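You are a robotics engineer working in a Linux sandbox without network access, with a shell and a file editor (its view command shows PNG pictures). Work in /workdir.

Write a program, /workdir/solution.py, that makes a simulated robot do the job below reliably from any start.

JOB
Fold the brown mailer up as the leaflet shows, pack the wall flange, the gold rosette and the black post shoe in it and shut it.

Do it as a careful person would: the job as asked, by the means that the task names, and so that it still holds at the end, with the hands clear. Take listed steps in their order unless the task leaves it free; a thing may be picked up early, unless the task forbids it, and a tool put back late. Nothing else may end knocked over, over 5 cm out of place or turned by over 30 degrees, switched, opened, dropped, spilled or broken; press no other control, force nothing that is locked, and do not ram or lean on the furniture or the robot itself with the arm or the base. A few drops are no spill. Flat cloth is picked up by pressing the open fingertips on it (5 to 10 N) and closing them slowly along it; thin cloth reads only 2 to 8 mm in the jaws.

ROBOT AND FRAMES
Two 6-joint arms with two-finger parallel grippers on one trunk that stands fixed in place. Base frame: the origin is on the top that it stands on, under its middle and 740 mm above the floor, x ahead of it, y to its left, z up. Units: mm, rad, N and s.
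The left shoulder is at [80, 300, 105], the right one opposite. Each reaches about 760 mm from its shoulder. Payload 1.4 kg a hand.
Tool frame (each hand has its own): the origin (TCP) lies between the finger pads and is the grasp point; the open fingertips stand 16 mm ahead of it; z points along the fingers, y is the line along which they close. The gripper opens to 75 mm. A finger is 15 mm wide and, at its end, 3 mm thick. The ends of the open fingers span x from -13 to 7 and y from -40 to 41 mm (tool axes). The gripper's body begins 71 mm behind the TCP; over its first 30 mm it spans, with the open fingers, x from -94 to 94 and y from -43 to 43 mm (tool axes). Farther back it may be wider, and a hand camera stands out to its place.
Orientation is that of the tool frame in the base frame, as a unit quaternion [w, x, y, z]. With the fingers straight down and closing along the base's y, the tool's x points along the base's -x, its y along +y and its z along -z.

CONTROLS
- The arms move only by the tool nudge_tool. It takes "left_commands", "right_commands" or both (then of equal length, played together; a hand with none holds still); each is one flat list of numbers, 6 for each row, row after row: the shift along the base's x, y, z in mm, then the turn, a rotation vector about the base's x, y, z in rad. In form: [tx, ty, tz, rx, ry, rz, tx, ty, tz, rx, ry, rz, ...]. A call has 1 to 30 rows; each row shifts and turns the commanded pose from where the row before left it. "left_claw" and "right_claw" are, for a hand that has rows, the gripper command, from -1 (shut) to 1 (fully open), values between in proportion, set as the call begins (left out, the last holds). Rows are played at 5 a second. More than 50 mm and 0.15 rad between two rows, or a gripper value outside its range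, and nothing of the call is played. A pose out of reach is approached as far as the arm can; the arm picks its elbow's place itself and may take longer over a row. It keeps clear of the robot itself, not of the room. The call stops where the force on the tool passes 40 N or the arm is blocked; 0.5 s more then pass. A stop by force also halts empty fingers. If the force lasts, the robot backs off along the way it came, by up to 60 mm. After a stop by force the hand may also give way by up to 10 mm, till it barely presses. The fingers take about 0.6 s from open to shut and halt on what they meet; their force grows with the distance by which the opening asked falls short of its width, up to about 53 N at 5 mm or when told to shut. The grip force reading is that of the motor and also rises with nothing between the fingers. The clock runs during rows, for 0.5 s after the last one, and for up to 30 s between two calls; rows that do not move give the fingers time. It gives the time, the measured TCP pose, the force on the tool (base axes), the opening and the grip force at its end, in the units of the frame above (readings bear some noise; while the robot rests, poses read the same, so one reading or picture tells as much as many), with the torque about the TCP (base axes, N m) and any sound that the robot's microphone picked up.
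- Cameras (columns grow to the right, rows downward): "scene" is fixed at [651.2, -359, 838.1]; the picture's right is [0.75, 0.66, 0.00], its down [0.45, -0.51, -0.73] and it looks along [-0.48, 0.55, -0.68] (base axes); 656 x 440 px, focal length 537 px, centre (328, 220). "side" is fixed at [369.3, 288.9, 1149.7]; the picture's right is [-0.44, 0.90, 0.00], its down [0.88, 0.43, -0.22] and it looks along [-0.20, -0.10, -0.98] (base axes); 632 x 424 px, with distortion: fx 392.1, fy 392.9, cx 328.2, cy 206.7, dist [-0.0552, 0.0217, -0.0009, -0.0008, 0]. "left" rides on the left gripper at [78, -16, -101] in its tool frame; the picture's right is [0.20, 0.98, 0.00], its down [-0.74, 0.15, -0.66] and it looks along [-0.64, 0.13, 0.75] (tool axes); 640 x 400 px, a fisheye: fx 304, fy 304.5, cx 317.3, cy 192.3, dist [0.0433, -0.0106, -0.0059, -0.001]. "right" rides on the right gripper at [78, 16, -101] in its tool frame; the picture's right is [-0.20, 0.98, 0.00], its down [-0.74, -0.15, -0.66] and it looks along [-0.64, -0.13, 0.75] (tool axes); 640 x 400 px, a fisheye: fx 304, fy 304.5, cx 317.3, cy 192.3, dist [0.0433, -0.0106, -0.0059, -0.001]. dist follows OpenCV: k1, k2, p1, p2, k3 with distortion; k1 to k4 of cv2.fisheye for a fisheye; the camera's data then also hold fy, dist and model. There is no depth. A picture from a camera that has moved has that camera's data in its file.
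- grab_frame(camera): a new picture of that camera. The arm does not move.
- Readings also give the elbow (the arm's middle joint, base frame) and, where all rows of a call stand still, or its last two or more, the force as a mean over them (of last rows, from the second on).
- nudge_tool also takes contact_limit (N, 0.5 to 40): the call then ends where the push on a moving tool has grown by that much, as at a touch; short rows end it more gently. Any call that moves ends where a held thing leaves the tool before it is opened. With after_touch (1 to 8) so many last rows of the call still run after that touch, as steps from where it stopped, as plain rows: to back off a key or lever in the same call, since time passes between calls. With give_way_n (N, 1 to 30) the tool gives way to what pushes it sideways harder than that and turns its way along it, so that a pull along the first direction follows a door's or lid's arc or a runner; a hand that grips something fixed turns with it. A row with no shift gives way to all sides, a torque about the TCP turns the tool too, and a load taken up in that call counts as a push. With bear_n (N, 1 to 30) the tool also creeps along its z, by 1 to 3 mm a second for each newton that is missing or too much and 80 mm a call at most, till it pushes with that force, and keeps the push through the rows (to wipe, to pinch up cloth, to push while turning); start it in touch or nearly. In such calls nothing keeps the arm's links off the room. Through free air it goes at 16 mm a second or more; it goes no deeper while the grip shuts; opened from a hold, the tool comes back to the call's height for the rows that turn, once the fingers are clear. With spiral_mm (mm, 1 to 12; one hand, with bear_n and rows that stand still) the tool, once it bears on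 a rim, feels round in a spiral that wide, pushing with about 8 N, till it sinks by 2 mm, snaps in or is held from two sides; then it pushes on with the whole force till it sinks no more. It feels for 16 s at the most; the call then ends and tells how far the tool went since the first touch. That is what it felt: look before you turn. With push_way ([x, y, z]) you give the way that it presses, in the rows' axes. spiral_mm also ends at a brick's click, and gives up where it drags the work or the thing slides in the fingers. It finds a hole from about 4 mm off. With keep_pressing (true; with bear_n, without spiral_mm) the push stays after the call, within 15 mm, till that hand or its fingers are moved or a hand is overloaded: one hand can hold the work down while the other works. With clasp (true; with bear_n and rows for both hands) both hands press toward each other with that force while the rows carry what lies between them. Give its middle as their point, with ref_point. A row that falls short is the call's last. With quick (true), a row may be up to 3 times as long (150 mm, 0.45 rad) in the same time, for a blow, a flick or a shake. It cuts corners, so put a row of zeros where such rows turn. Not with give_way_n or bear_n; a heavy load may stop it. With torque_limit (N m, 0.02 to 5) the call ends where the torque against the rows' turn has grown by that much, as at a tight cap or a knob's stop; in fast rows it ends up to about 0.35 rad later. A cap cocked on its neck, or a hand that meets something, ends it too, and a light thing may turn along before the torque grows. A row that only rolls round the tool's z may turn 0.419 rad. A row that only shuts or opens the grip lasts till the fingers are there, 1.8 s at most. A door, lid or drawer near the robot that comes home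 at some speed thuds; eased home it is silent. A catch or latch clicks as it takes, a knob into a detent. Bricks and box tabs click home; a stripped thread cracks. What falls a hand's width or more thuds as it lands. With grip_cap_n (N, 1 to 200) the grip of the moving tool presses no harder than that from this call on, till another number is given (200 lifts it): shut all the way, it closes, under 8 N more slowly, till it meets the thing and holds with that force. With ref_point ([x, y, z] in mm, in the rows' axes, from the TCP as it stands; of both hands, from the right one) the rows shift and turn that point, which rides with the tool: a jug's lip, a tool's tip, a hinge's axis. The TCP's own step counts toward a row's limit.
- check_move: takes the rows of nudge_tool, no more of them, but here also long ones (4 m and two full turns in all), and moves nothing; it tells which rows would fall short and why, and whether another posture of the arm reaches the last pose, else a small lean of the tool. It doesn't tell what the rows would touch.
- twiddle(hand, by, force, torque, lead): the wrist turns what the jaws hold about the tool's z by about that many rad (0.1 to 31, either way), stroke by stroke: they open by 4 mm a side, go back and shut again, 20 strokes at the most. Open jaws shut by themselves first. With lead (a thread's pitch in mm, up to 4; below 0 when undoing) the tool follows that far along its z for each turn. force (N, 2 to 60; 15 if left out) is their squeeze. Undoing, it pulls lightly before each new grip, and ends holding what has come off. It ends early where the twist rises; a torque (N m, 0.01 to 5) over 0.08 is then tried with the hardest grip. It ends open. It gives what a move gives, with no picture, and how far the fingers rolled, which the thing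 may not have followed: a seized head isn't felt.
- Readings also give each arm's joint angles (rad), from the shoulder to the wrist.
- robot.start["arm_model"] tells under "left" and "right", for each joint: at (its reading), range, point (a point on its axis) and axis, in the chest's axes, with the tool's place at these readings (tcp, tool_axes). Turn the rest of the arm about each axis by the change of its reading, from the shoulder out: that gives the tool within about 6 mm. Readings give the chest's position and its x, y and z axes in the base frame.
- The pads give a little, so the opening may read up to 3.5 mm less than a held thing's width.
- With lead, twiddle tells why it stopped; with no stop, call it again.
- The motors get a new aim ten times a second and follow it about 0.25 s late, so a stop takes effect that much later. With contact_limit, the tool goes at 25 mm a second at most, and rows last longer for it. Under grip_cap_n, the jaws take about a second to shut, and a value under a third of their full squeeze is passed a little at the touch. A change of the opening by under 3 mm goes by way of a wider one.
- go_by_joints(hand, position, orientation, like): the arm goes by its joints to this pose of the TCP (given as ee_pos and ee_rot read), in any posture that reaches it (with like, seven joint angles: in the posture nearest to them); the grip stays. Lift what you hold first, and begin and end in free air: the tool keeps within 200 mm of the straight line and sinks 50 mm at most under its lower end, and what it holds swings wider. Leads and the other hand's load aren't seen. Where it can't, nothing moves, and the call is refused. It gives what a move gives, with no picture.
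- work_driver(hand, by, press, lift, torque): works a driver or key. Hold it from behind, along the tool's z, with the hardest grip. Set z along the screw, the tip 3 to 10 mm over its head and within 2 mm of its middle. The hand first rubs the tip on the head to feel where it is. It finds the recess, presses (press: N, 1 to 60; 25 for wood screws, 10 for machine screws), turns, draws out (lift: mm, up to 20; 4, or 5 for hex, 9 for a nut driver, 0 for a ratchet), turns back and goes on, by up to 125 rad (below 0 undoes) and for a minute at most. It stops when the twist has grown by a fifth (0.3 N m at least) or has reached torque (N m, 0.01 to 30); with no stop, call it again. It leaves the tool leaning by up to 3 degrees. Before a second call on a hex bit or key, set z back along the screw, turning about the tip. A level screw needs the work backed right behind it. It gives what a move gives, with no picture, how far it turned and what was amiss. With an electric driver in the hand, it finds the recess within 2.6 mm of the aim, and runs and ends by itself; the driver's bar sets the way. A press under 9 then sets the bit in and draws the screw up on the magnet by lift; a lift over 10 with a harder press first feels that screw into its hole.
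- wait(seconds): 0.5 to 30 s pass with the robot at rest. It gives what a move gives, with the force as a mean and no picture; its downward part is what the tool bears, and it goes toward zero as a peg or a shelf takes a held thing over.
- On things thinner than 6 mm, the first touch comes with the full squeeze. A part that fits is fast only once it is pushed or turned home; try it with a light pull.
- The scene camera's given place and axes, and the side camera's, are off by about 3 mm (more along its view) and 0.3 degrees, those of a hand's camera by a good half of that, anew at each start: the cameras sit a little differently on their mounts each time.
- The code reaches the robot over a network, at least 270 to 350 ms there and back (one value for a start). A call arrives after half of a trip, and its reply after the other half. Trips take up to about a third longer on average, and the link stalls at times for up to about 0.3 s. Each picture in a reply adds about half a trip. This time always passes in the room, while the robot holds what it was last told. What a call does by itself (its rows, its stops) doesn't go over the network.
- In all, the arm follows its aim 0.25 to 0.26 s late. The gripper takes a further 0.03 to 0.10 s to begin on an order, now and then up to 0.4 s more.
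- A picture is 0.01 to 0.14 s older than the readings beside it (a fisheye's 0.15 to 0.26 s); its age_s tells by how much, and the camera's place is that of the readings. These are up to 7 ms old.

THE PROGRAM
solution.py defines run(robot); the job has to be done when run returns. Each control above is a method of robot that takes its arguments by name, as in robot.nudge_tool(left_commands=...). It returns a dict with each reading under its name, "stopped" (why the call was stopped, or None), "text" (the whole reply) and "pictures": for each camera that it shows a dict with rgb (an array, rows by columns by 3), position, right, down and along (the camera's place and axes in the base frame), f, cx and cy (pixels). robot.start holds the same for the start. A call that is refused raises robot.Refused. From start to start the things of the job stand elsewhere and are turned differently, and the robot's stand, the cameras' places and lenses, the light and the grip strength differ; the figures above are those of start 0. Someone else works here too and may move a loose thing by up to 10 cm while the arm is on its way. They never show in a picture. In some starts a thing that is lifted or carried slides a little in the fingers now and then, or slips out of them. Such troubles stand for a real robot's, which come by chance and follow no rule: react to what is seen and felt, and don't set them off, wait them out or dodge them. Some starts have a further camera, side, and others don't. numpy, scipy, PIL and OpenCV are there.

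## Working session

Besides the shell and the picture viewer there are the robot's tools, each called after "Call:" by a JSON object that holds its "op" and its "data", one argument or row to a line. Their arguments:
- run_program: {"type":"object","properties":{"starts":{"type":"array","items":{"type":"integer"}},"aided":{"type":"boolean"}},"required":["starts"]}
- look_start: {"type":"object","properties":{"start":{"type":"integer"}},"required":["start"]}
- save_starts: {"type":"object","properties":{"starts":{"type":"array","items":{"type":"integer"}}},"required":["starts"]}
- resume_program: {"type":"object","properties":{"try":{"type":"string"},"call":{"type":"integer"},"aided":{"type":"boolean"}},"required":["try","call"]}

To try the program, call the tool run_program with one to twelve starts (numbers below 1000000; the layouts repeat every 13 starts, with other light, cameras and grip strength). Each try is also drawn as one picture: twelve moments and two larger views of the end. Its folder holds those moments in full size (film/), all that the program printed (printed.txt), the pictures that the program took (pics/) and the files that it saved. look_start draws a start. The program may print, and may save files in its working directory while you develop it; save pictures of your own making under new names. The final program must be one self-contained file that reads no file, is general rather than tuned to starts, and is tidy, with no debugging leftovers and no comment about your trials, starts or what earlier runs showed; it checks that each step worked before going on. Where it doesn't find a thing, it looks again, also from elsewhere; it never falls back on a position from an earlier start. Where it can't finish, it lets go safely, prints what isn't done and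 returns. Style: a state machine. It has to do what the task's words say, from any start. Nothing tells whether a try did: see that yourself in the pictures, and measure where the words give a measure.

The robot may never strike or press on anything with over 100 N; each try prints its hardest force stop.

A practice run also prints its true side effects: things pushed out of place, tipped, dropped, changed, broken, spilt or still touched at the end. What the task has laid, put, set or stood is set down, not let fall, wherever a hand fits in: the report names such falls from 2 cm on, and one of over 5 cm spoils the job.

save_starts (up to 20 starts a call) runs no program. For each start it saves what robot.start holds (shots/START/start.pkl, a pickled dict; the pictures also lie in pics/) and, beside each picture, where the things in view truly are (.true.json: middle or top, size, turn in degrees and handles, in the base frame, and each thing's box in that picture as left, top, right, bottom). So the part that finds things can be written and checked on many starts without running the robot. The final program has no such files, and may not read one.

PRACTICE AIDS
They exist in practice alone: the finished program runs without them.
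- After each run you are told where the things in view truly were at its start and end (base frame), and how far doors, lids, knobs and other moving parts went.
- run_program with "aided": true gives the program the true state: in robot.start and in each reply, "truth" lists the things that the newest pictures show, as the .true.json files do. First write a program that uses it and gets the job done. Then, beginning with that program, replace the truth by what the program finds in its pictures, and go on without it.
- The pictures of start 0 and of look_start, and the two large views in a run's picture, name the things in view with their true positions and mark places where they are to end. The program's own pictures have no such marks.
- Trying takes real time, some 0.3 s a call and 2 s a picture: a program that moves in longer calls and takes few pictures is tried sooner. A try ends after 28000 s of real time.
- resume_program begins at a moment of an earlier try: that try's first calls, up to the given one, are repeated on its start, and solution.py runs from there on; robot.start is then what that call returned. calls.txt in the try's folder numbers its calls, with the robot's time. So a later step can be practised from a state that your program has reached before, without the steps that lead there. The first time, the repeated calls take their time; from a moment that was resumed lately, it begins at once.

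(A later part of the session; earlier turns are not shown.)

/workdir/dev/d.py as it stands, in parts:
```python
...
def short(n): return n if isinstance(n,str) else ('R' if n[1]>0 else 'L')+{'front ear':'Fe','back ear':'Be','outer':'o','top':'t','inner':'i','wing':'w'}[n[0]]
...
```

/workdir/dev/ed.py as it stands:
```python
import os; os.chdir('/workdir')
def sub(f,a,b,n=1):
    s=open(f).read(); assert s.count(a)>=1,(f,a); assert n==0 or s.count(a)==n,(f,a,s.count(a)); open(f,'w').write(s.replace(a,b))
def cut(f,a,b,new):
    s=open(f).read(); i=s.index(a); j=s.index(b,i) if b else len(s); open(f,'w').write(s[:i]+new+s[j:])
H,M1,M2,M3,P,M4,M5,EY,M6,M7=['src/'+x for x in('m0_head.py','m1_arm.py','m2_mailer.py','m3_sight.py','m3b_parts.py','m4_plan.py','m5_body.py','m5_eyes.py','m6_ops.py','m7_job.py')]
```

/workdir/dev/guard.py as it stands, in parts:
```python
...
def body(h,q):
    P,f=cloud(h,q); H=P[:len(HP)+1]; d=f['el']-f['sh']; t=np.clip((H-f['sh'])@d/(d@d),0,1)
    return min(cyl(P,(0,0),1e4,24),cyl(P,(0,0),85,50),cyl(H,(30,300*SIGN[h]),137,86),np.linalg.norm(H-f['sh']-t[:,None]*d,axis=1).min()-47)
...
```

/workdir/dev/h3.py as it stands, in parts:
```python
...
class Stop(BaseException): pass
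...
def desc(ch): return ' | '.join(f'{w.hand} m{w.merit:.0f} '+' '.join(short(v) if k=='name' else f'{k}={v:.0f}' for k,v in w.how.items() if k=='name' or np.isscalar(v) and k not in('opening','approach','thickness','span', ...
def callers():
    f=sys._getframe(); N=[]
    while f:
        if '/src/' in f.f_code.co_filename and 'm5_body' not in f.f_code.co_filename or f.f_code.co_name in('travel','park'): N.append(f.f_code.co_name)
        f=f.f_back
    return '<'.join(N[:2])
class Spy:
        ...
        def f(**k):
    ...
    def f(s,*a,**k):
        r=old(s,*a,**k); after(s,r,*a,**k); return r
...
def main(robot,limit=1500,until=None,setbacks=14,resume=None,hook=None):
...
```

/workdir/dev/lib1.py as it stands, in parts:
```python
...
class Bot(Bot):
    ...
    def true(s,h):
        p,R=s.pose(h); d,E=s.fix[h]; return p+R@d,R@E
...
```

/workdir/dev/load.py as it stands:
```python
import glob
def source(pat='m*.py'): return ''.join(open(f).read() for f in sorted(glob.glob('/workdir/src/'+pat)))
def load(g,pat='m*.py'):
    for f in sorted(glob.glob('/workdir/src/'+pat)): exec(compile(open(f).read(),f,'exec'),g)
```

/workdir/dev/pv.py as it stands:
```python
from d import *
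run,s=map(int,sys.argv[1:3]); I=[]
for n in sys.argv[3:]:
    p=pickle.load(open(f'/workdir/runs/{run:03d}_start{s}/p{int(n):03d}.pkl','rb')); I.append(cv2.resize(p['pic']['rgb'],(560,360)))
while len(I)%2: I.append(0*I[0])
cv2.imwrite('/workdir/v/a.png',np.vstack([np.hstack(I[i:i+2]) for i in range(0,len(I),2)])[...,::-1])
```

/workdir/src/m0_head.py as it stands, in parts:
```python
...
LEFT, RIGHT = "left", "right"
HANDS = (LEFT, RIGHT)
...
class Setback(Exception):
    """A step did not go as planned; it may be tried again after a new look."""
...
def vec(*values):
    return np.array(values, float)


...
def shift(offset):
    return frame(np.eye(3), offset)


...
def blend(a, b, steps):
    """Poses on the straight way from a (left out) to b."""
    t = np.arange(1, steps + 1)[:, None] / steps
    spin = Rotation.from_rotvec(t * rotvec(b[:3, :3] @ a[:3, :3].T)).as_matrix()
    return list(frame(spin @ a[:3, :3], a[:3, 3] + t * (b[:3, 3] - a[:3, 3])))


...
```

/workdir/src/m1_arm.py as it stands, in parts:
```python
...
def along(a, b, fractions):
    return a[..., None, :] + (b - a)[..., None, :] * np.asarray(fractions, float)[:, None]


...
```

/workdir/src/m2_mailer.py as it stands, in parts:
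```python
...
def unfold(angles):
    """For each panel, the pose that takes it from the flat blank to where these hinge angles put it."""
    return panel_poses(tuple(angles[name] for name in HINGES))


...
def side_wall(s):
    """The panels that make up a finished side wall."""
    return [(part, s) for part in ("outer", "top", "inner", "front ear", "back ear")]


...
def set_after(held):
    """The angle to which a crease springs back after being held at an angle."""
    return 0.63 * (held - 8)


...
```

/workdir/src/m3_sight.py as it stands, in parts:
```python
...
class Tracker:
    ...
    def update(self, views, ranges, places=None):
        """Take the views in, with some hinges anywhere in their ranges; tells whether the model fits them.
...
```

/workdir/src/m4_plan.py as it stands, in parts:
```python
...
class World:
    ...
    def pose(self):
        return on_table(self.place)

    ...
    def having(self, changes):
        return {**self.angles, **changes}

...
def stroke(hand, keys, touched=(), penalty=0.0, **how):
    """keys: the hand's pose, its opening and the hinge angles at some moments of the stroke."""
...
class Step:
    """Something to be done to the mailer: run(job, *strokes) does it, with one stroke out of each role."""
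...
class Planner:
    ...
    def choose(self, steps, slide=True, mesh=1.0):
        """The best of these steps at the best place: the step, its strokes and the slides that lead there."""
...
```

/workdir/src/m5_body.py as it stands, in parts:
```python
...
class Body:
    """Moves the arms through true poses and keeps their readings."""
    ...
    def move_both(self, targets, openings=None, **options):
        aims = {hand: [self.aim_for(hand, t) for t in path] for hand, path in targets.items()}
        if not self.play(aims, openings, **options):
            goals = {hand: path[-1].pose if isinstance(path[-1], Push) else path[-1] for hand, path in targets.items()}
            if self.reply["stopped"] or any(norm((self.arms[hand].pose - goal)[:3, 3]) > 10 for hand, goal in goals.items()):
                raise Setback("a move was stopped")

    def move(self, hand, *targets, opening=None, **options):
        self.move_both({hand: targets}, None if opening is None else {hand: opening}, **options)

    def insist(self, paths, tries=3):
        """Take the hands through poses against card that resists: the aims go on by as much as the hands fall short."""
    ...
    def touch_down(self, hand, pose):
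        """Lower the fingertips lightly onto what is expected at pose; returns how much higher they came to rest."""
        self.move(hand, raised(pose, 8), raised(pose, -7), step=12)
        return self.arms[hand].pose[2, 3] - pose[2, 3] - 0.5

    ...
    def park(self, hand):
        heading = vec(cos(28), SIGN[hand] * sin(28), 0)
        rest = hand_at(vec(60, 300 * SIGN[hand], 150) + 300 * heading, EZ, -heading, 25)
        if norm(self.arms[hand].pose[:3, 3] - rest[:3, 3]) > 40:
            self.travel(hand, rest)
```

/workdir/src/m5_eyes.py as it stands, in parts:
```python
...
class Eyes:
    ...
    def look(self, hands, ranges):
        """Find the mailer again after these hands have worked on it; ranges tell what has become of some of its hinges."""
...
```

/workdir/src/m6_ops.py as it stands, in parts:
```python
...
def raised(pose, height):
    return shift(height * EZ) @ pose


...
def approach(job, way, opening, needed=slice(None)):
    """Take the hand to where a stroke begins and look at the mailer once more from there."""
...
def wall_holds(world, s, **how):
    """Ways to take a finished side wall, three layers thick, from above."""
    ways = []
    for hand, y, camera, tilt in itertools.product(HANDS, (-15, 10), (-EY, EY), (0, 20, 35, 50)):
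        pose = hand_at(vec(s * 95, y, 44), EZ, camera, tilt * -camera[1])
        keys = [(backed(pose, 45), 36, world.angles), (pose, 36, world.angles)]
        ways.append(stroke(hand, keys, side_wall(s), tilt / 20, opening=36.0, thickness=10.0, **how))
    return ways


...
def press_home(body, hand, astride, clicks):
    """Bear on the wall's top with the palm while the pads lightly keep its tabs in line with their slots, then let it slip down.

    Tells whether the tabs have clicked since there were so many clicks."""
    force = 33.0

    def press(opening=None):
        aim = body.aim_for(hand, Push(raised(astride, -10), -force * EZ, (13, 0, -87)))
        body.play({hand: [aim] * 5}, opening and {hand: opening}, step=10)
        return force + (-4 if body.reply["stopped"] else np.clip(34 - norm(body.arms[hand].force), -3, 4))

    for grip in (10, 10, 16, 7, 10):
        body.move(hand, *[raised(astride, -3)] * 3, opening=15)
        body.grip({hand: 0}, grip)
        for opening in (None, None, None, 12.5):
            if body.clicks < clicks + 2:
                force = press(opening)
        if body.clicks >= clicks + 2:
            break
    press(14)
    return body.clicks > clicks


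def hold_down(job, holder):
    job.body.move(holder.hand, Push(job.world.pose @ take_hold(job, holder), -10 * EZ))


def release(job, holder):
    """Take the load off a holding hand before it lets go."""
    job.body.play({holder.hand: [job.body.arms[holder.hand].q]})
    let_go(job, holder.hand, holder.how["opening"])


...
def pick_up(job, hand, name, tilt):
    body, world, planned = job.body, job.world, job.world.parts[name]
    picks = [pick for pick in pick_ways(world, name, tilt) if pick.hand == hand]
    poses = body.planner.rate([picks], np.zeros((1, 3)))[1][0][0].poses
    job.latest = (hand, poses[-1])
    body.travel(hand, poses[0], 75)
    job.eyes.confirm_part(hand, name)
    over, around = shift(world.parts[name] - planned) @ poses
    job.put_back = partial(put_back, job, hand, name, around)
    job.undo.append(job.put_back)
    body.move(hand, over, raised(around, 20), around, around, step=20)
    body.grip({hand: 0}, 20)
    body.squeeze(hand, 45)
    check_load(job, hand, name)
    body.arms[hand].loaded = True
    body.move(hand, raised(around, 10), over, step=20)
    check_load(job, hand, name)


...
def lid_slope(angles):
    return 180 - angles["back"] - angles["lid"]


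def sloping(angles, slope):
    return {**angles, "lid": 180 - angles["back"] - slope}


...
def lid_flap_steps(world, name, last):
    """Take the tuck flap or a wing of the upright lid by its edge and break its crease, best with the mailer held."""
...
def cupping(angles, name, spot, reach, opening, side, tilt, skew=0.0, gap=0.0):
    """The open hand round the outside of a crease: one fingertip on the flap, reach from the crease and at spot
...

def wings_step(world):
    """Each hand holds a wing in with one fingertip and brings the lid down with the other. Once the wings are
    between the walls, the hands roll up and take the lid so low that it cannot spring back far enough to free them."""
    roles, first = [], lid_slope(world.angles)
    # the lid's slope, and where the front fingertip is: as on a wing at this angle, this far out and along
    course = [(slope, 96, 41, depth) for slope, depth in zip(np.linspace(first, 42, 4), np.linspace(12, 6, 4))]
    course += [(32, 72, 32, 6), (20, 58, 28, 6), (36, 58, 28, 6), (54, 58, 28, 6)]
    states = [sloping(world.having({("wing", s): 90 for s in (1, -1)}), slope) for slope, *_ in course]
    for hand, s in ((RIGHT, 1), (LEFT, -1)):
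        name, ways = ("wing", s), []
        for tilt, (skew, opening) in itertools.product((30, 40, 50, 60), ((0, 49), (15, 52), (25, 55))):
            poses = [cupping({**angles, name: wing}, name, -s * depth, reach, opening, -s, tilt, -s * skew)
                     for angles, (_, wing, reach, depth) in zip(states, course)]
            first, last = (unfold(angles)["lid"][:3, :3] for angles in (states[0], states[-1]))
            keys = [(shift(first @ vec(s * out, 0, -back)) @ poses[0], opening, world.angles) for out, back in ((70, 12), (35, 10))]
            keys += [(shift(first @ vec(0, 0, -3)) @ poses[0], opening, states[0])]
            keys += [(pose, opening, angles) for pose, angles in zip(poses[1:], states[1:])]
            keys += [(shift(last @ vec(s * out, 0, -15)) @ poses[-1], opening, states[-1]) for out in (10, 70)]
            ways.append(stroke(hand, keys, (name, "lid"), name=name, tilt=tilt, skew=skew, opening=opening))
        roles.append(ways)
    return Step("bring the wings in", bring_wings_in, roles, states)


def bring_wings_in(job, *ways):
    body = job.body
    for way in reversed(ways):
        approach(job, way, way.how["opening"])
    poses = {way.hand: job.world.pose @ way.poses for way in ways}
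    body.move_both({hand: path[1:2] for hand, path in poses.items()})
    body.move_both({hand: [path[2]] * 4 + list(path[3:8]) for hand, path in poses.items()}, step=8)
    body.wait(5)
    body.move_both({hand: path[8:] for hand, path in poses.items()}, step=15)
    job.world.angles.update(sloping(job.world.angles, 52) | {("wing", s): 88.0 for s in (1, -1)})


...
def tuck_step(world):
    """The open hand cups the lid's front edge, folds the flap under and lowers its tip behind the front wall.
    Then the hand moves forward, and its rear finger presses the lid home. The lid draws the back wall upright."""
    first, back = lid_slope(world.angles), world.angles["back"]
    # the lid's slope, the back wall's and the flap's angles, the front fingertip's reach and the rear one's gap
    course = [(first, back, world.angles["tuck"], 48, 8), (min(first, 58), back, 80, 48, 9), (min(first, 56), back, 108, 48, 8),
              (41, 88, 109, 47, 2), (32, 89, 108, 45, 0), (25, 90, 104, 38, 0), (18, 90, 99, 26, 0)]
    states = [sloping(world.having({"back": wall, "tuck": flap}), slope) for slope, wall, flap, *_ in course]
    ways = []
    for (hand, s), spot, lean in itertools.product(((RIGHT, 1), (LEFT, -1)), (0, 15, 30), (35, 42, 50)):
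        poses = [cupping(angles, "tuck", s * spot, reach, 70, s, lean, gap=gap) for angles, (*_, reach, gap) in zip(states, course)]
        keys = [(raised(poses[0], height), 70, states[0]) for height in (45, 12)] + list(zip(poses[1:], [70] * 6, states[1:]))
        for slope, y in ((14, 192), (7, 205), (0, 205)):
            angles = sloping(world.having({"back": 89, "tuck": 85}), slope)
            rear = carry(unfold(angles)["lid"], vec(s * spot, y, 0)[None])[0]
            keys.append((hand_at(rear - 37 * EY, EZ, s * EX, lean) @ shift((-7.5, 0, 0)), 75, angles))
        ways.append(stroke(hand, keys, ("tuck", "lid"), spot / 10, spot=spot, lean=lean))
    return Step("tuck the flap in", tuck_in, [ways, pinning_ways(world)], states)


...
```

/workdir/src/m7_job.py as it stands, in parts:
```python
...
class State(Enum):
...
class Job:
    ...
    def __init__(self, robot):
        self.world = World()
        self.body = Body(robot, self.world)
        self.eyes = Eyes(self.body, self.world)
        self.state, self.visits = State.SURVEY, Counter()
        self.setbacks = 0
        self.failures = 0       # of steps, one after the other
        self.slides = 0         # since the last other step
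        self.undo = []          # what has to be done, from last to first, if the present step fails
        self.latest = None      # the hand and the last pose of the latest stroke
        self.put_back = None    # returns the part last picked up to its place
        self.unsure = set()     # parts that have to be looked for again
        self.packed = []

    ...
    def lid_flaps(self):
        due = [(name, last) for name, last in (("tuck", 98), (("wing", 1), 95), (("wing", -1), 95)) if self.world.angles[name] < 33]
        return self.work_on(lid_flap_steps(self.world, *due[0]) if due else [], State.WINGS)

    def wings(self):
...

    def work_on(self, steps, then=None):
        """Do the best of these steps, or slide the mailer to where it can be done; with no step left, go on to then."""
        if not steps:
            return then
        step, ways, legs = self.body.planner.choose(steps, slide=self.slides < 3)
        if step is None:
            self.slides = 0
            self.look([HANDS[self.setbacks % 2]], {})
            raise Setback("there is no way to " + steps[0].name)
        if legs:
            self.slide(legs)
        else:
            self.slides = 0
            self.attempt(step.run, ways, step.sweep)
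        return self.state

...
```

```bash
cd /workdir; cat > dev/x2.py <<'EOF'
import h3,os
from d import *
import d
log=h3.log
def T(j,tag=''):
    h3.S.seen=set()
    for c in('side','scene'):
        if c in j.eyes.cameras: j.body.robot.grab_frame(camera=c)
    a=h3.S.true.angles; f=lambda n:f"{short(n)}={a[n]:.0f}{'' if n in h3.S.seen else '?'}"
    log('  T',h3.S.n,tag,*[f(n) for n in ['back','lid',('wing',1),('wing',-1),('top',1),('top',-1)]],h3.S.true.place,'tilt',h3.S.tilt)
def A(j,pick=None):
    w=j.world; body=j.body; step=wings_step(w)
    if pick: step.roles=[[x for x in r if pick(x.how)] for r in step.roles]
    step,ways,legs=body.planner.choose([step],slide=False); log(h3.desc(ways))
    body.park(OTHER[ways[-1].hand])
    for way in reversed(ways): approach(j,way,way.how['opening'])
    poses={way.hand:w.pose@way.poses for way in ways}; log(w.place)
    body.move_both({h:p[1:2] for h,p in poses.items()}); T(j,'beside')
    body.move_both({h:[p[2]]*4 for h,p in poses.items()},step=8); T(j,'in')
    for h in HANDS: j.body.robot.grab_frame(camera=h)
    for k in(2,3,4):
        for i in range(3):
            body.move_both({h:[blend(p[k],p[k+1],3)[i]] for h,p in poses.items()},step=8); T(j,f'{k}.{i+1}')
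    raise h3.Stop('end')
EOF
cat > solution.py <<'EOF'
import sys; sys.path.insert(0,'/workdir/dev')
import h3,x2
def run(robot): h3.main(robot,limit=2700,setbacks=10,resume={14301:(82,749)},hook=x2.A)
EOF
./R -c "import x2"
```

```text
(no output)
```

Call:
{"op": "resume_program", "data": {
  "try": "082_start14301",
  "call": 749,
  "aided": true
}}

```text
start 14301: the program ran to its end; ended at 1547 s after 44 calls; force stops 2, the hardest at 40 N; side effects: fittings box lid is still touched; fittings box left dust is still touched; picture: runs/083_start14301/film.png
truly, at the start (base frame, mm): brown mailer middle [143.0, 98.0, 2.0], turned 81.0 degrees; wall flange middle [67.0, 484.0, 24.0], turned 4.0 degrees; brown mailer inside top [139.0, 99.0, 3.0], turned 81.0 degrees; gold rosette middle [61.0, 569.0, 24.0], turned 4.0 degrees; black post shoe middle [55.0, 654.0, 23.0], turned 4.0 degrees; brown mailer right front ear middle [251.0, 203.0, 2.0], turned to -0.0 degrees (shut 90.0, open 0.0); brown mailer right inner wall middle [175.0, 307.0, 2.0], turned to 0.0 degrees (shut 90.0, open 0.0); brown mailer right wall top middle [169.0, 269.0, 2.0], turned to 0.0 degrees (shut 90.0, open 0.0); brown mailer right outer wall middle [163.0, 230.0, 2.0], turned to -0.0 degrees (shut 90.0, open 0.0); brown mailer front wall middle [233.0, 84.0, 2.0], turned to 0.0 degrees (shut 90.0, open 0.0); brown mailer left front ear middle [214.0, -34.0, 2.0], turned to -0.0 degrees (shut 90.0, open 0.0); brown mailer right back ear middle [71.0, 230.0, 2.0], turned to 0.0 degrees (shut 90.0, open 0.0); brown mailer left inner wall middle [111.0, -111.0, 2.0], turned to 0.0 degrees (shut 90.0, open 0.0); brown mailer left wall top middle [117.0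, -73.0, 2.0], turned to 0.0 degrees (shut 90.0, open 0.0); brown mailer left outer wall middle [123.0, -34.0, 2.0], turned to -0.0 degrees (shut 90.0, open 0.0); brown mailer back wall middle [52.0, 112.0, 2.0], turned to -0.0 degrees (shut 90.0, open 0.0)
truly, at the end (base frame, mm): brown mailer middle [136.0, -20.0, 2.0], turned -100.0 degrees; wall flange middle [149.0, -67.0, 12.0], turned -171.0 degrees; brown mailer inside top [140.0, -21.0, 3.0], turned -100.0 degrees; gold rosette middle [161.0, 23.0, 12.0], turned -42.0 degrees; black post shoe middle [117.0, -17.0, 11.0], turned -51.0 degrees; brown mailer left lid wing middle [199.0, 72.0, 128.0], turned to 54.4 degrees (shut 90.0, open 0.0); brown mailer right lid wing middle [162.0, -130.0, 128.0], turned to 52.1 degrees (shut 90.0, open 0.0); brown mailer lid middle [202.0, -32.0, 127.0], turned to 3.2 degrees (shut 90.0, open 0.0); brown mailer left wall top middle [153.0, 74.0, 73.0], turned to 88.2 degrees (shut 90.0, open 0.0); brown mailer left back ear middle [187.0, 67.0, 38.0], turned to 89.5 degrees (shut 90.0, open 0.0); brown mailer right wall top middle [118.0, -114.0, 73.0], turned to 85.9 degrees (shut 90.0, open 0.0); brown mailer left outer wall middle [154.0, 77.0, 37.0], turned to 89.6 degrees (shut 90.0, open 0.0); brown mailer back wall middle [195.0, -31.0, 37.0], turned to 83.8 degrees (shut 90.0, open 0.0); brown mailer left inner wall middle [152.0, 70.0, 38.0], turned to 91.3 degrees (shut 90.0, open 0.0); brown mailer tuck flap middle [180.0, -28.0, 202.0], turned to 53.2 degrees (shut 90.0, open 0.0); brown mailer right inner wall middle [119.0, -110.0, 38.0], turned to 93.5 degrees (shut 90.0, open 0.0)
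truly, parts that move: brown mailer right front ear turns from 90 (shut) to 0 (open) degrees: -0 at the start, -45.7 to 149.6 on the way, 89.5 at the end; brown mailer right inner wall turns from 90 (shut) to 0 (open) degrees: 0 at the start, -0.1 to 110.2 on the way, 93.5 at the end; brown mailer right wall top turns from 90 (shut) to 0 (open) degrees: 0 at the start, -0.7 to 90.4 on the way, 85.9 at the end; brown mailer right outer wall turns from 90 (shut) to 0 (open) degrees: -0 at the start, -1 to 90.4 on the way, 89.6 at the end; brown mailer front wall turns from 90 (shut) to 0 (open) degrees: 0 at the start, -0.1 to 153 on the way, 90.7 at the end; brown mailer left front ear turns from 90 (shut) to 0 (open) degrees: -0 at the start, -45.7 to 149.8 on the way, 89.5 at the end; brown mailer right back ear turns from 90 (shut) to 0 (open) degrees: 0 at the start, 0 to 152.6 on the way, 89.5 at the end; brown mailer left inner wall turns from 90 (shut) to 0 (open) degrees: 0 at the start, 0 to 106.1 on the way, 91.3 at the end
```

```bash
cd /workdir; cut -c1-250 runs/083_start14301/log.txt | sed 's/ u([^)]*)//g'; ./R dev/pv.py 83 14301 763 764 765 766 >/dev/null 2>&1; ls runs/083_start14301/*.pkl | head -30 | tr '\n' ' '
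```

```text
right m20 Rw tilt=50 skew=15 [110.  67. 153.] | left m20 Lw tilt=50 skew=15 [-110.   67.  153.]
  . 750 travel<park R (412,123,166.5)(445,107,166.4) F(-1,-0,2) w36.0 g0 
  . 751 travel<park R (416,125,147.0)(448,109,146.7) F(-1,-1,-1) w36.0 g0 
  . 752 travel<park R (413,131,150.1)(445,114,149.8) F(0,-1,-0) w36.0 g0 
  . 753 travel<approach L (-159,46,151.5)(-134,89,161.6) F(0,-1,-0) w51.6 g0 
  u 754 le ok  96/141  left  0.1s
  . 756 travel<approach R (132,93,157.5)(158,50,147.1) F(-1,1,-1) w51.9 g0 
  u 757 ri ok  114/136  left  0.1s
[212.9  -8.4 -91.2]
  . 759  L (-125,47,150.0)(-99,90,159.5) F(-0,1,-1) w51.6 g0 R (95,91,156.5)(121,47,146.5) F(1,2,1) w51.9 g0 
  T 761 beside back=84? lid=0 Rw=53 Lw=54 Rt=86 Lt=88 [220. -12. -91.] tilt 0
  . 762  L (-91,40,150.2)(-65,84,159.7) F(-1,1,-0) w51.6 g0 R (64,86,156.5)(90,42,146.3) F(-0,1,-1) w51.9 g0 
  T 764 in back=84 lid=3 Rw=53 Lw=56 Rt=86 Lt=88 [183. -11. -92.] tilt 0
  . 767  L (-89,31,146.3)(-63,74,160.5) F(-1,3,1) w51.6 g0 R (62,76,160.1)(88,34,145.2) F(0,3,2) w51.9 g0 
  T 769 2.1 back=84 lid=3 Rw=52 Lw=55 Rt=86 Lt=88 [177. -15. -93.] tilt 0
  . 770  L (-90,23,141.1)(-64,64,159.6) F(-0,1,2) w51.6 g0 R (62,67,159.6)(88,26,140.4) F(1,2,2) w51.8 g0 
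  T 772 2.2 back=84 lid=3 Rw=52 Lw=55 Rt=86 Lt=88 [170. -16. -94.] tilt 0
  . 773  L (-90,16,137.0)(-65,54,159.7) F(1,3,2) w51.6 g0 R (62,58,159.4)(88,19,136.0) F(1,3,2) w51.8 g0 
  T 775 2.3 back=84 lid=3 Rw=52 Lw=55 Rt=86 Lt=88 [165. -17. -96.] tilt 0
  . 776  L (-91,9,130.9)(-65,45,157.5) F(0,1,1) w51.6 g0 R (62,49,155.7)(88,14,128.4) F(0,2,2) w51.8 g0 
  T 778 3.1 back=84 lid=3 Rw=52 Lw=56 Rt=86 Lt=88 [160. -17. -97.] tilt 0
  . 779  L (-90,4,124.4)(-64,37,154.6) F(-1,2,1) w51.6 g0 R (63,41,152.9)(89,8,122.0) F(0,2,0) w51.8 g0 
  T 781 3.2 back=84 lid=3 Rw=52 Lw=57 Rt=86 Lt=88 [154. -17. -98.] tilt 0
  . 782  L (-90,-1,116.9)(-64,29,150.4) F(-0,2,1) w51.6 g0 R (63,32,149.2)(88,3,114.9) F(-0,2,1) w51.8 g0 
  T 784 3.3 back=84 lid=3 Rw=52 Lw=58 Rt=86 Lt=88 [148. -17. -99.] tilt 0
  . 785  L (-89,-5,108.8)(-63,21,145.1) F(-1,1,0) w51.6 g0 R (62,25,143.7)(88,-0,106.6) F(1,2,2) w51.9 g0 
  T 787 4.1 back=84 lid=2 Rw=52 Lw=58 Rt=86 Lt=88 [ 145.  -17. -100.] tilt 0
  . 788  L (-89,-4,102.9)(-63,18,142.5) F(-1,1,1) w52.0 g0 R (63,18,137.5)(89,-4,98.2) F(-0,1,0) w51.9 g0 
  T 790 4.2 back=84 lid=3 Rw=52 Lw=55 Rt=86 Lt=88 [ 141.  -17. -100.] tilt 0
  . 791  L (-88,-7,95.3)(-63,11,136.8) F(-0,3,1) w52.0 g0 R (63,12,133.3)(89,-6,91.9) F(-0,1,0) w51.9 g0 
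  T 793 4.3 back=84 lid=3 Rw=52 Lw=54 Rt=86 Lt=88 [ 136.  -20. -100.] tilt 0
STOP end
END 793 WINGS t1546 wall1223 cpu4 setbacks 0 rss276
runs/083_start14301/p754.pkl runs/083_start14301/p757.pkl runs/083_start14301/p760.pkl runs/083_start14301/p761.pkl runs/083_start14301/p763.pkl runs/083_start14301/p764.pkl runs/083_start14301/p765.pkl runs/083_start14301/p766.pkl runs/083_start14301/p768.pkl runs/083_start14301/p769.pkl runs/083_start14301/p771.pkl runs/083_start14301/p772.pkl runs/083_start14301/p774.pkl runs/083_start14301/p775.pkl runs/083_start14301/p777.pkl runs/083_start14301/p778.pkl runs/083_start14301/p780.pkl runs/083_start14301/p781.pkl runs/083_start14301/p783.pkl runs/083_start14301/p784.pkl runs/083_start14301/p786.pkl runs/083_start14301/p787.pkl runs/083_start14301/p789.pkl runs/083_start14301/p790.pkl runs/083_start14301/p792.pkl runs/083_start14301/p793.pkl runs/083_start14301/u754.pkl runs/083_start14301/u757.pkl 
```

```bash
cd /workdir; cat > dev/e1.py <<'EOF'
from ed import *
cut(M6,'def wings_step(world):','def bring_wings_in','''def wing_ways(world, s, course):
    """Strokes in which a hand comes from the side, cups a wing's crease, follows a course and leaves to the side again.

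    Each row of the course gives the lid's slope, and where the front fingertip is: as on a wing at this angle,
    this far out from its crease and this far along."""
    name, hand, ways = ("wing", s), RIGHT if s > 0 else LEFT, []
    states = [sloping(world.having({name: max(wing, 90)}), slope) for slope, wing, *_ in course]
    for tilt, (skew, opening) in itertools.product((30, 40, 50, 60), ((0, 49), (15, 52), (25, 55))):
        poses = [cupping({**angles, name: wing}, name, -s * depth, reach, opening, -s, tilt, -s * skew)
                 for angles, (_, wing, reach, depth) in zip(states, course)]
        first, last = (unfold(angles)["lid"][:3, :3] for angles in (states[0], states[-1]))
        keys = [(shift(first @ vec(s * out, 0, -back)) @ poses[0], opening, world.angles) for out, back in ((70, 12), (35, 10))]
        keys += [(shift(first @ vec(0, 0, -3)) @ poses[0], opening, states[0])]
        keys += [(pose, opening, angles) for pose, angles in zip(poses[1:], states[1:])]
        keys += [(shift(last @ vec(s * out, 0, -15)) @ poses[-1], opening, states[-1]) for out in (10, 70)]
        ways.append(stroke(hand, keys, (name, "lid"), name=name, tilt=tilt, skew=skew, opening=opening))
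    return ways


def overbend_step(world, s):
    """Bend a wing in farther, with the mailer held. Wings that stand wide open would wedge it out from between the hands."""
    course = [(lid_slope(world.angles), wing, 41, 12) for wing in (96, 108, 120, 96)]
    return Step("overbend a wing", overbend, [wing_ways(world, s, course), wall_holds(world, -s)], [world.angles])


def overbend(job, way, holder):
    body, hand = job.body, way.hand
    hold_down(job, holder)
    poses = approach(job, way, way.how["opening"])
    body.move(hand, *poses[1:4], step=10)
    body.insist({hand: poses[4:5]})
    body.wait(5)
    body.move(hand, *poses[5:], step=15)
    job.world.angles[way.how["name"]] = set_after(115)
    release(job, holder)


def wings_step(world):
    """Each hand holds a wing in with one fingertip and brings the lid down with the other. Once the wings are
    between the walls, the hands roll up and take the lid so low that it cannot spring back far enough to free them."""
    slopes = np.linspace(lid_slope(world.angles), 42, 4)
    course = list(zip(slopes, (101, 101, 99, 96), [41] * 4, (12, 10, 8, 6)))
    course += [(32, 72, 32, 6), (20, 58, 28, 6), (36, 58, 28, 6), (54, 58, 28, 6)]
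    sweep = [sloping(world.having({("wing", s): 90 for s in (1, -1)}), slope) for slope in slopes]
    return Step("bring the wings in", bring_wings_in, [wing_ways(world, s, course) for s in (1, -1)], sweep)


''')
sub(M6,'itertools.product(HANDS, (-15, 10), (-EY, EY), (0, 20, 35, 50))','itertools.product(HANDS, (-32, -15, 10), (-EY, EY), (0, 20, 35, 50))')
sub(M6,'side_wall(s), tilt / 20, opening=36.0','side_wall(s), tilt / 20 + (y < -20), opening=36.0')
sub(M6,'for grip in (10, 10, 16, 7, 10):','for grip in (10, 10, 16):')
sub(M6,'''    body.move(hand, over, raised(around, 20), around, around, step=20)
''','''    body.move(hand, over, raised(around, 20), step=20)
    height = body.touch_down(hand, raised(around, -3)) - 3
    if height > 5:
        raise Setback(f"a fingertip has landed on the {name}")
    body.move(hand, raised(around, height + 1))
''')
sub(M7,'''        return self.work_on(lid_flap_steps(self.world, *due[0]) if due else [], State.WINGS)
''','''        if due:
            return self.work_on(lid_flap_steps(self.world, *due[0]))
        wide = [s for s in (1, -1) if self.world.angles["wing", s] < 59 and self.visits[self.state] < 14]
        return self.work_on([overbend_step(self.world, s) for s in wide], State.WINGS, needed=False)
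''')
sub(M7,'def work_on(self, steps, then=None):','def work_on(self, steps, then=None, needed=True):')
sub(M7,'''            self.slides = 0
            self.look([HANDS''','''            self.slides = 0
            if not needed:
                return then
            self.look([HANDS''')
EOF
./R dev/e1.py; cat >> dev/x2.py <<'EOF'
def B(j):
    j.state=State.LID_FLAPS
    old=j.body.wait
    def wait(s):
        old(s)
        if s>=5: T(j,'held')
    Body.wait=lambda self,s,o=Body.wait:(o(self,s),T(j,'held') if s>=5 else 0)[0]
EOF
sed -i 's/hook=x2.A/hook=x2.B/' solution.py; ./R -c "import x2"
```

```text
(no output)
```

Call:
{"op": "resume_program", "data": {
  "try": "082_start14301",
  "call": 749,
  "aided": true
}}

```text
start 14301: the program ran to its end; ended at 1824 s after 189 calls; force stops 0; side effects: none; picture: runs/084_start14301/film.png
truly, at the start (base frame, mm): brown mailer middle [143.0, 98.0, 2.0], turned 81.0 degrees; wall flange middle [67.0, 484.0, 24.0], turned 4.0 degrees; brown mailer inside top [139.0, 99.0, 3.0], turned 81.0 degrees; gold rosette middle [61.0, 569.0, 24.0], turned 4.0 degrees; black post shoe middle [55.0, 654.0, 23.0], turned 4.0 degrees; brown mailer right front ear middle [251.0, 203.0, 2.0], turned to -0.0 degrees (shut 90.0, open 0.0); brown mailer right inner wall middle [175.0, 307.0, 2.0], turned to 0.0 degrees (shut 90.0, open 0.0); brown mailer right wall top middle [169.0, 269.0, 2.0], turned to 0.0 degrees (shut 90.0, open 0.0); brown mailer right outer wall middle [163.0, 230.0, 2.0], turned to -0.0 degrees (shut 90.0, open 0.0); brown mailer front wall middle [233.0, 84.0, 2.0], turned to 0.0 degrees (shut 90.0, open 0.0); brown mailer left front ear middle [214.0, -34.0, 2.0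], turned to -0.0 degrees (shut 90.0, open 0.0); brown mailer right back ear middle [71.0, 230.0, 2.0], turned to 0.0 degrees (shut 90.0, open 0.0); brown mailer left inner wall middle [111.0, -111.0, 2.0], turned to 0.0 degrees (shut 90.0, open 0.0); brown mailer left wall top middle [117.0, -73.0, 2.0], turned to 0.0 degrees (shut 90.0, open 0.0); brown mailer left outer wall middle [123.0, -34.0, 2.0], turned to -0.0 degrees (shut 90.0, open 0.0); brown mailer back wall middle [52.0, 112.0, 2.0], turned to -0.0 degrees (shut 90.0, open 0.0)
truly, at the end (base frame, mm): brown mailer middle [176.0, -13.0, 2.0], turned -93.0 degrees; order board middle [61.0, 570.0, 8.0], turned 5.0 degrees; brown mailer right wall top middle [171.0, -108.0, 73.0], turned to 84.9 degrees (shut 90.0, open 0.0); brown mailer right lid wing middle [175.0, -101.0, 79.0], turned to 88.6 degrees (shut 90.0, open 0.0); brown mailer right outer wall middle [170.0, -112.0, 37.0], turned to 89.6 degrees (shut 90.0, open 0.0); brown mailer left wall top middle [180.0, 82.0, 73.0], turned to 86.7 degrees (shut 90.0, open 0.0); brown mailer left back ear middle [216.0, 80.0, 38.0], turned to 89.5 degrees (shut 90.0, open 0.0); brown mailer left lid wing middle [184.0, 74.0, 79.0], turned to 88.6 degrees (shut 90.0, open 0.0); brown mailer left outer wall middle [181.0, 85.0, 37.0], turned to 89.6 degrees (shut 90.0, open 0.0); brown mailer left inner wall middle [180.0, 78.0, 38.0], turned to 92.7 degrees (shut 90.0, open 0.0); brown mailer lid middle [193.0, -14.0, 102.0], turned to 63.9 degrees (shut 90.0, open 0.0); brown mailer back wall middle [236.0, -16.0, 37.0], turned to 83.7 degrees (shut 90.0, open 0.0)
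truly, parts that move: brown mailer right front ear turns from 90 (shut) to 0 (open) degrees: -0 at the start, -0 to 89.7 on the way, 89.5 at the end; brown mailer right inner wall turns from 90 (shut) to 0 (open) degrees: 0 at the start, 0 to 94.6 on the way, 94.5 at the end; brown mailer right wall top turns from 90 (shut) to 0 (open) degrees: 0 at the start, 0 to 86.1 on the way, 84.9 at the end; brown mailer right outer wall turns from 90 (shut) to 0 (open) degrees: -0 at the start, -0 to 90.3 on the way, 89.6 at the end; brown mailer front wall turns from 90 (shut) to 0 (open) degrees: 0 at the start, 0 to 90.8 on the way, 90.6 at the end; brown mailer left front ear turns from 90 (shut) to 0 (open) degrees: -0 at the start, -0 to 89.9 on the way, 89.5 at the end; brown mailer right back ear turns from 90 (shut) to 0 (open) degrees: 0 at the start, 0 to 89.5 on the way, 89.5 at the end; brown mailer left inner wall turns from 90 (shut) to 0 (open) degrees: 0 at the start, 0 to 92.7 on the way, 92.7 at the end
```

```bash
cd /workdir; grep -vE 'travel<|  u ' runs/084_start14301/log.txt | cut -c1-230 | sed 's/ u([^)]*)//g'
```

```text
## 749 LID_FLAPS t1503 wall0 cpu0
> 749 overbend 9 left m25 Lw tilt=40 skew=15 [-109.   67.  152.] | right m7  [95. 10. 44.]
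  . 754 get_round<take_hold R (79,8,43.2)(115,8,42.8) F(0,-1,2) w36.0 g0 
  . 755 pinch<take_hold R (93,8,41.1)(102,8,41.1) F(-0,-1,1) w9.2 g9 
  . 756 pinch<take_hold R (93,7,41.0)(102,7,40.9) F(-0,-0,-1) w8.7 g38 
  . 757 hold_down<overbend R (88,3,38.5)(97,3,38.4) F(-1,2,5) w8.7 g38 
  . 761 overbend<attempt L (-83,37,149.8)(-54,79,159.8) F(-1,-1,1) w52.1 g0 
  . 762 overbend<attempt L (-75,40,149.9)(-42,79,159.8) F(-2,-1,-0) w51.9 g1 
  . 763 overbend<attempt L (-70,40,147.9)(-37,79,158.6) F(-2,2,1) w52.0 g0 
  T 766 held back=84 lid=2 Rw=52 Lw=119 Rt=86 Lt=88 [220. -15. -92.] tilt 0
  . 767 overbend<attempt L (-156,49,149.8)(-130,93,160.1) F(1,-1,-0) w51.9 g0 
  . 768 release<overbend R (89,8,41.7)(98,8,41.5) F(-0,1,2) w8.7 g38 
  . 769 let_go<release R (75,6,40.1)(111,6,39.0) F(-1,-0,0) w35.8 g0 
  . 770 back_off<let_go R (79,-30,64.7)(115,-29,63.6) F(-0,0,-1) w35.8 g0 
  = 778 t1552 look (209,-13,-93) err -6,2,0.2  front=88 back=85 tuck=55? Rw=53 Lw=70
> 778 overbend 13 right m19 Rw tilt=40 skew=25 [110.  69. 157.] | left m11  [-95.  10.  44.]
  . 783 get_round<take_hold L (-112,11,44.5)(-75,10,44.1) F(1,-1,2) w36.2 g0 
  . 784 pinch<take_hold L (-98,10,42.0)(-90,10,41.9) F(1,-0,0) w8.8 g34 
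  . 785 pinch<take_hold L (-98,10,41.9)(-90,10,41.9) F(-1,-1,-0) w8.8 g40 
  . 786 hold_down<overbend L (-98,7,39.7)(-89,7,39.6) F(0,-1,9) w8.8 g40 
  . 790 overbend<attempt R (59,82,163.3)(86,38,143.9) F(2,-2,-1) w54.9 g0 
  . 791 overbend<attempt R (46,82,162.9)(77,41,143.0) F(3,-0,-1) w54.9 g1 
  . 792 overbend<attempt R (38,83,165.5)(70,43,146.1) F(3,1,-1) w54.9 g1 
  T 795 held back=84 lid=-0 Rw=120 Lw=69 Rt=85 Lt=88 [215. -16. -93.] tilt 1
  . 796 overbend<attempt R (136,94,166.5)(160,49,146.9) F(-1,-2,0) w54.6 g0 
  . 797 release<overbend L (-97,11,41.8)(-89,11,41.7) F(-0,-0,-0) w8.8 g40 
  . 798 let_go<release L (-111,11,40.8)(-75,11,40.3) F(-0,-0,-1) w35.8 g0 
  . 799 back_off<let_go L (-108,-23,67.0)(-72,-24,66.0) F(-0,2,-0) w35.8 g0 
  = 807 t1603 look (209,-14,-93) err -6,3,-0.0  front=88 back=84 tuck=54 Rw=70 Lw=68
## 807 WINGS t1603 wall104 cpu10
> 807 bring_wings_in 24 right m21 Rw tilt=50 skew=15 [106.  68. 153.] | left m21 Lw tilt=50 skew=15 [-106.   68.  153.]
  . 815 bring_wings_in<attempt L (-117,46,143.1)(-90,89,152.7) F(-1,1,1) w51.9 g0 R (92,89,156.0)(119,46,147.2) F(1,1,1) w51.9 g0 
  . 816 bring_wings_in<attempt L (-97,0,89.8)(-58,1,123.9) F(1,2,2) w51.9 g1 R (58,-0,126.7)(96,-2,91.8) F(-0,0,0) w51.9 g0 
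  . 817 bring_wings_in<attempt L (-98,2,88.5)(-55,-4,117.8) F(-1,1,1) w51.9 g0 R (56,-5,121.1)(98,-0,90.7) F(-0,2,3) w51.9 g0 
  T 820 held back=84? lid=39 Rw=88 Lw=88 Rt=85 Lt=87 [181. -14. -92.] tilt 0
  . 821 bring_wings_in<attempt L (-171,24,124.1)(-127,35,150.6) F(1,1,-0) w51.9 g0 R (131,34,150.5)(174,23,124.0) F(-1,1,0) w51.7 g0 
  = 834 t1653 look (170,-12,-93) err -6,3,-0.8  front=92? back=91? lid=23 tuck=51 Rw=84 Lw=83
> 834 bring_wings_in 29 right m25 Rw tilt=40 skew=0 [107.  20. 135.] | left m25 Lw tilt=40 skew=0 [-107.   20.  135.]
  . 843 bring_wings_in<attempt L (-122,3,130.8)(-96,41,146.9) F(-2,2,1) w48.6 g0 R (94,41,144.3)(119,3,127.5) F(2,1,1) w48.9 g0 
  . 844 bring_wings_in<attempt L (-100,-8,84.6)(-58,1,109.5) F(-1,1,-1) w49.0 g1 R (56,1,110.0)(97,-7,84.8) F(1,1,1) w48.8 g0 
  T 847 held back=91 lid=61 Rw=89 Lw=89 Rt=85 Lt=87 [175. -13. -93.] tilt 0
  . 848 bring_wings_in<attempt L (-176,15,124.1)(-133,35,138.5) F(0,1,0) w48.8 g0 R (132,36,138.1)(174,16,123.2) F(-0,0,-0) w48.6 g0 
  = 855 t1691 look (169,-11,-93) err -6,2,0.1  front=91 back=91 lid=39 tuck=52 Rw=88 Lw=88
## 855 TUCK t1691 wall189 cpu19
> 855 tuck_in 13 left m11 spot=15 lean=50 [-10. -29. 169.] | right m13 s=1 lean=30 tilt=0 [ 94. -20.  76.]
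  . 860 pin<tuck_in R (92,-20,74.7)(92,-20,74.7) F(2,1,5) w0.0 g41 
  . 861 pin<tuck_in R (95,-24,71.6)(95,-24,71.6) F(0,-0,14) w0.0 g40 
  . 865 tuck_in<attempt L (-10,5,163.6)(-10,-64,173.1) F(-0,0,2) w69.9 g0 
  . 866 tuck_in<attempt L (-8,9,151.0)(-8,-61,145.0) F(0,-0,1) w69.9 g0 
  . 867 tuck_in<attempt L (-10,10,147.4)(-10,-59,140.5) F(0,0,2) w69.9 g0 
  . 868 tuck_in<attempt L (-9,19,127.2)(-10,-51,125.6) F(0,-2,2) w70.0 g1 
  . 869 tuck_in<attempt L (-9,21,123.1)(-11,-49,121.5) F(3,-3,2) w70.1 g2 
  . 870 tuck_in<attempt L (-10,24,123.2)(-11,-46,121.5) F(-0,-4,2) w70.1 g1 
  . 871 tuck_in<attempt L (-11,28,111.6)(-11,-42,108.0) F(-1,-4,3) w70.2 g1 
  . 872 tuck_in<attempt L (-11,22,101.0)(-11,-48,92.1) F(0,-4,4) w70.0 g2 
  . 873 tuck_in<attempt L (-11,19,99.0)(-11,-50,88.0) F(-1,-3,4) w70.0 g1 
  . 874 tuck_in<attempt L (-11,18,97.4)(-10,-51,86.4) F(-2,-3,5) w70.0 g1 
  . 875 tuck_in<attempt L (-11,18,92.3)(-10,-51,85.2) F(-1,-3,3) w69.9 g1 
  . 876 tuck_in<attempt L (-11,18,92.0)(-10,-51,85.3) F(-1,-3,2) w69.9 g1 
  . 877 tuck_in<attempt L (-11,18,91.9)(-10,-51,85.6) F(-1,-2,1) w69.9 g0 
  . 878 tuck_in<attempt L (-11,21,91.8)(-10,-53,85.1) F(-1,-1,1) w75.1 g1 
  . 879 tuck_in<attempt L (-13,-16,80.9)(-12,-91,80.3) F(1,1,10) w75.1 g0 
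  T 882 held back=91? lid=92 Rw=89 Lw=89 Rt=85 Lt=87 [176. -13. -93.] tilt 0
  . 883 tuck_in<attempt L (-13,-18,148.3)(-12,-93,148.3) F(-1,-1,-2) w75.1 g0 
  . 884 tuck_in<attempt R (128,-20,120.3)(128,-20,120.3) F(0,-0,1) w0.0 g40 
  = 891 t1754 look (170,-11,-93) err -6,2,0.3  front=91? back=83 lid=64 tuck=42 Rw=88 Lw=87
  = 895 t1764 look (170,-11,-93) err -6,2,0.3  front=91? back=84 lid=64 tuck=41 Rw=88 Lw=86
!! 895 Setback in shutting the lid: there is no way to lift the lid again.
  = 900 t1772 look (171,-11,-93)   front=91 back=84 lid=64 tuck=42 Rw=88 Lw=86
!! 900 Setback in shutting the lid: there is no way to lift the lid again.
  = 904 t1776 look (170,-11,-93)   front=91 back=84 lid=64 tuck=41 Rw=88 Lw=85
!! 904 Setback in shutting the lid: there is no way to lift the lid again.
  = 908 t1781 look (172,-11,-93)   front=91 back=84 lid=65 tuck=40 Rw=88 Lw=85
!! 908 Setback in shutting the lid: there is no way to lift the lid again.
  = 912 t1786 look (170,-10,-93)   front=91 back=84 lid=64 tuck=40 Rw=88 Lw=84/89!
!! 912 Setback in shutting the lid: there is no way to lift the lid again.
  = 916 t1791 look (171,-11,-93)   front=91 back=84 lid=65 tuck=40 Rw=88 Lw=83/89!
!! 916 Setback in shutting the lid: there is no way to lift the lid again.
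  = 920 t1796 look (170,-10,-93)   front=91 back=84 lid=64 tuck=40 Rw=88 Lw=82/89!
!! 920 Setback in shutting the lid: there is no way to lift the lid again.
  = 924 t1801 look (171,-11,-93)   front=90 back=84 lid=65 tuck=41 Rw=88 Lw=82/89!
!! 924 Setback in shutting the lid: there is no way to lift the lid again.
  = 928 t1806 look (170,-10,-93)   front=91 back=84 lid=64 tuck=40 Rw=88 Lw=81/89!
!! 928 Setback in shutting the lid: there is no way to lift the lid again.
  = 932 t1811 look (171,-11,-93)   front=90 back=84 lid=65 tuck=40 Rw=88 Lw=80/89!
!! 932 Setback in shutting the lid: there is no way to lift the lid again.
  = 936 t1816 look (170,-10,-93)   front=90 back=84 lid=64 tuck=40 Rw=88 Lw=79/89!
!! 936 Setback in shutting the lid: there is no way to lift the lid again.
!! 938 Stopped: too much went wrong in shutting the lid. Not done: shutting the lid; checking that the mailer stays shut
END 938 TUCK t1824 wall335 cpu45 setbacks 11 rss314
```

```bash
cd /workdir; cat > dev/e1.py <<'EOF'
from ed import *
sub(M6,'for wing in (96, 108, 120, 96)]','for wing in (96, 104, 112, 96)]')
sub(M6,'set_after(115)','set_after(110)')
sub(M6,'course = list(zip(slopes, (101, 101, 99, 96), [41] * 4, (12, 10, 8, 6)))','course = list(zip(slopes, (108, 108, 105, 99), [41] * 4, (17, 12, 8, 5)))')
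sub(M6,'''(min(first, 56), back, 108, 48, 8),
              (41, 88, 109, 47, 2), (32, 89, 108, 45, 0), (25, 90, 104, 38, 0), (18, 90, 99, 26, 0)]''','''(min(first, 56), back, 110, 48, 8),
              (41, 88, 115, 47, 2), (32, 89, 114, 43, 0), (25, 90, 107, 36, 0), (18, 90, 100, 26, 0)]''')
EOF
./R dev/e1.py; sed -i "s/\['back','lid',('wing',1)/['front','back','lid','tuck',('wing',1)/; s/,('top',1),('top',-1)\]\]/]]/" dev/x2.py; cat >> dev/x2.py <<'EOF'
def C(j):
    j.state=State.LID_FLAPS
    def bring(job,*ways):
        body=job.body
        for way in reversed(ways): approach(job,way,way.how['opening'])
        poses={way.hand:job.world.pose@way.poses for way in ways}
        body.move_both({h:p[1:2] for h,p in poses.items()})
        body.move_both({h:[p[2]]*4 for h,p in poses.items()},step=8); T(j,'in')
        for k in range(2,7):
            n=2 if k<5 else 1
            for i in range(n):
                body.move_both({h:[blend(p[k],p[k+1],n)[i]] for h,p in poses.items()},step=8); T(j,f'{k}.{i+1}')
        body.move_both({h:p[8:] for h,p in poses.items()},step=15)
        job.world.angles.update(sloping(job.world.angles, 52) | {("wing", s): 88.0 for s in (1, -1)})
    d.bring_wings_in=bring
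    def play(self,*a,o=Body.play,**k):
        r=o(self,*a,**k)
        if j.state==State.TUCK and h3.callers().startswith('tuck_in') and 'travel' not in h3.callers(): T(j)
        return r
    Body.play=play
    d.MOST_SETBACKS=1
EOF
sed -i 's/hook=x2.B/hook=x2.C/' solution.py; ./R -c "import x2"
```

```text
(no output)
```

Call:
{"op": "resume_program", "data": {
  "try": "082_start14301",
  "call": 749,
  "aided": true
}}

```text
start 14301: the program ran to its end; ended at 1770 s after 191 calls; force stops 0; side effects: none; picture: runs/085_start14301/film.png
truly, at the start (base frame, mm): brown mailer middle [143.0, 98.0, 2.0], turned 81.0 degrees; wall flange middle [67.0, 484.0, 24.0], turned 4.0 degrees; brown mailer inside top [139.0, 99.0, 3.0], turned 81.0 degrees; gold rosette middle [61.0, 569.0, 24.0], turned 4.0 degrees; black post shoe middle [55.0, 654.0, 23.0], turned 4.0 degrees; brown mailer right front ear middle [251.0, 203.0, 2.0], turned to -0.0 degrees (shut 90.0, open 0.0); brown mailer right inner wall middle [175.0, 307.0, 2.0], turned to 0.0 degrees (shut 90.0, open 0.0); brown mailer right wall top middle [169.0, 269.0, 2.0], turned to 0.0 degrees (shut 90.0, open 0.0); brown mailer right outer wall middle [163.0, 230.0, 2.0], turned to -0.0 degrees (shut 90.0, open 0.0); brown mailer front wall middle [233.0, 84.0, 2.0], turned to 0.0 degrees (shut 90.0, open 0.0); brown mailer left front ear middle [214.0, -34.0, 2.0], turned to -0.0 degrees (shut 90.0, open 0.0); brown mailer right back ear middle [71.0, 230.0, 2.0], turned to 0.0 degrees (shut 90.0, open 0.0); brown mailer left inner wall middle [111.0, -111.0, 2.0], turned to 0.0 degrees (shut 90.0, open 0.0); brown mailer left wall top middle [117.0, -73.0, 2.0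], turned to 0.0 degrees (shut 90.0, open 0.0); brown mailer left outer wall middle [123.0, -34.0, 2.0], turned to -0.0 degrees (shut 90.0, open 0.0); brown mailer back wall middle [52.0, 112.0, 2.0], turned to -0.0 degrees (shut 90.0, open 0.0)
truly, at the end (base frame, mm): order board middle [61.0, 570.0, 8.0], turned 5.0 degrees; brown mailer right wall top middle [202.0, -112.0, 73.0], turned to 84.7 degrees (shut 90.0, open 0.0); brown mailer right outer wall middle [202.0, -115.0, 37.0], turned to 89.6 degrees (shut 90.0, open 0.0); brown mailer right inner wall middle [202.0, -108.0, 38.0], turned to 94.7 degrees (shut 90.0, open 0.0); brown mailer right lid wing middle [205.0, -104.0, 44.0], turned to 89.2 degrees (shut 90.0, open 0.0); brown mailer left wall top middle [213.0, 78.0, 73.0], turned to 87.0 degrees (shut 90.0, open 0.0); brown mailer left outer wall middle [213.0, 81.0, 37.0], turned to 89.6 degrees (shut 90.0, open 0.0); brown mailer left inner wall middle [212.0, 74.0, 38.0], turned to 92.4 degrees (shut 90.0, open 0.0); brown mailer left lid wing middle [215.0, 70.0, 44.0], turned to 89.1 degrees (shut 90.0, open 0.0); brown mailer back wall middle [264.0, -20.0, 37.0], turned to 89.9 degrees (shut 90.0, open 0.0); brown mailer lid middle [209.0, -17.0, 70.0], turned to 92.5 degrees (shut 90.0, open 0.0)
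truly, parts that move: brown mailer right front ear turns from 90 (shut) to 0 (open) degrees: -0 at the start, -0 to 89.6 on the way, 89.5 at the end; brown mailer right inner wall turns from 90 (shut) to 0 (open) degrees: 0 at the start, 0 to 94.7 on the way, 94.7 at the end; brown mailer right wall top turns from 90 (shut) to 0 (open) degrees: 0 at the start, 0 to 85.9 on the way, 84.7 at the end; brown mailer right outer wall turns from 90 (shut) to 0 (open) degrees: -0 at the start, -0 to 90 on the way, 89.6 at the end; brown mailer front wall turns from 90 (shut) to 0 (open) degrees: 0 at the start, 0 to 90.8 on the way, 90.5 at the end; brown mailer left front ear turns from 90 (shut) to 0 (open) degrees: -0 at the start, -0 to 89.8 on the way, 89.5 at the end; brown mailer right back ear turns from 90 (shut) to 0 (open) degrees: 0 at the start, 0 to 89.5 on the way, 89.5 at the end; brown mailer left inner wall turns from 90 (shut) to 0 (open) degrees: 0 at the start, 0 to 92.6 on the way, 92.4 at the end
```

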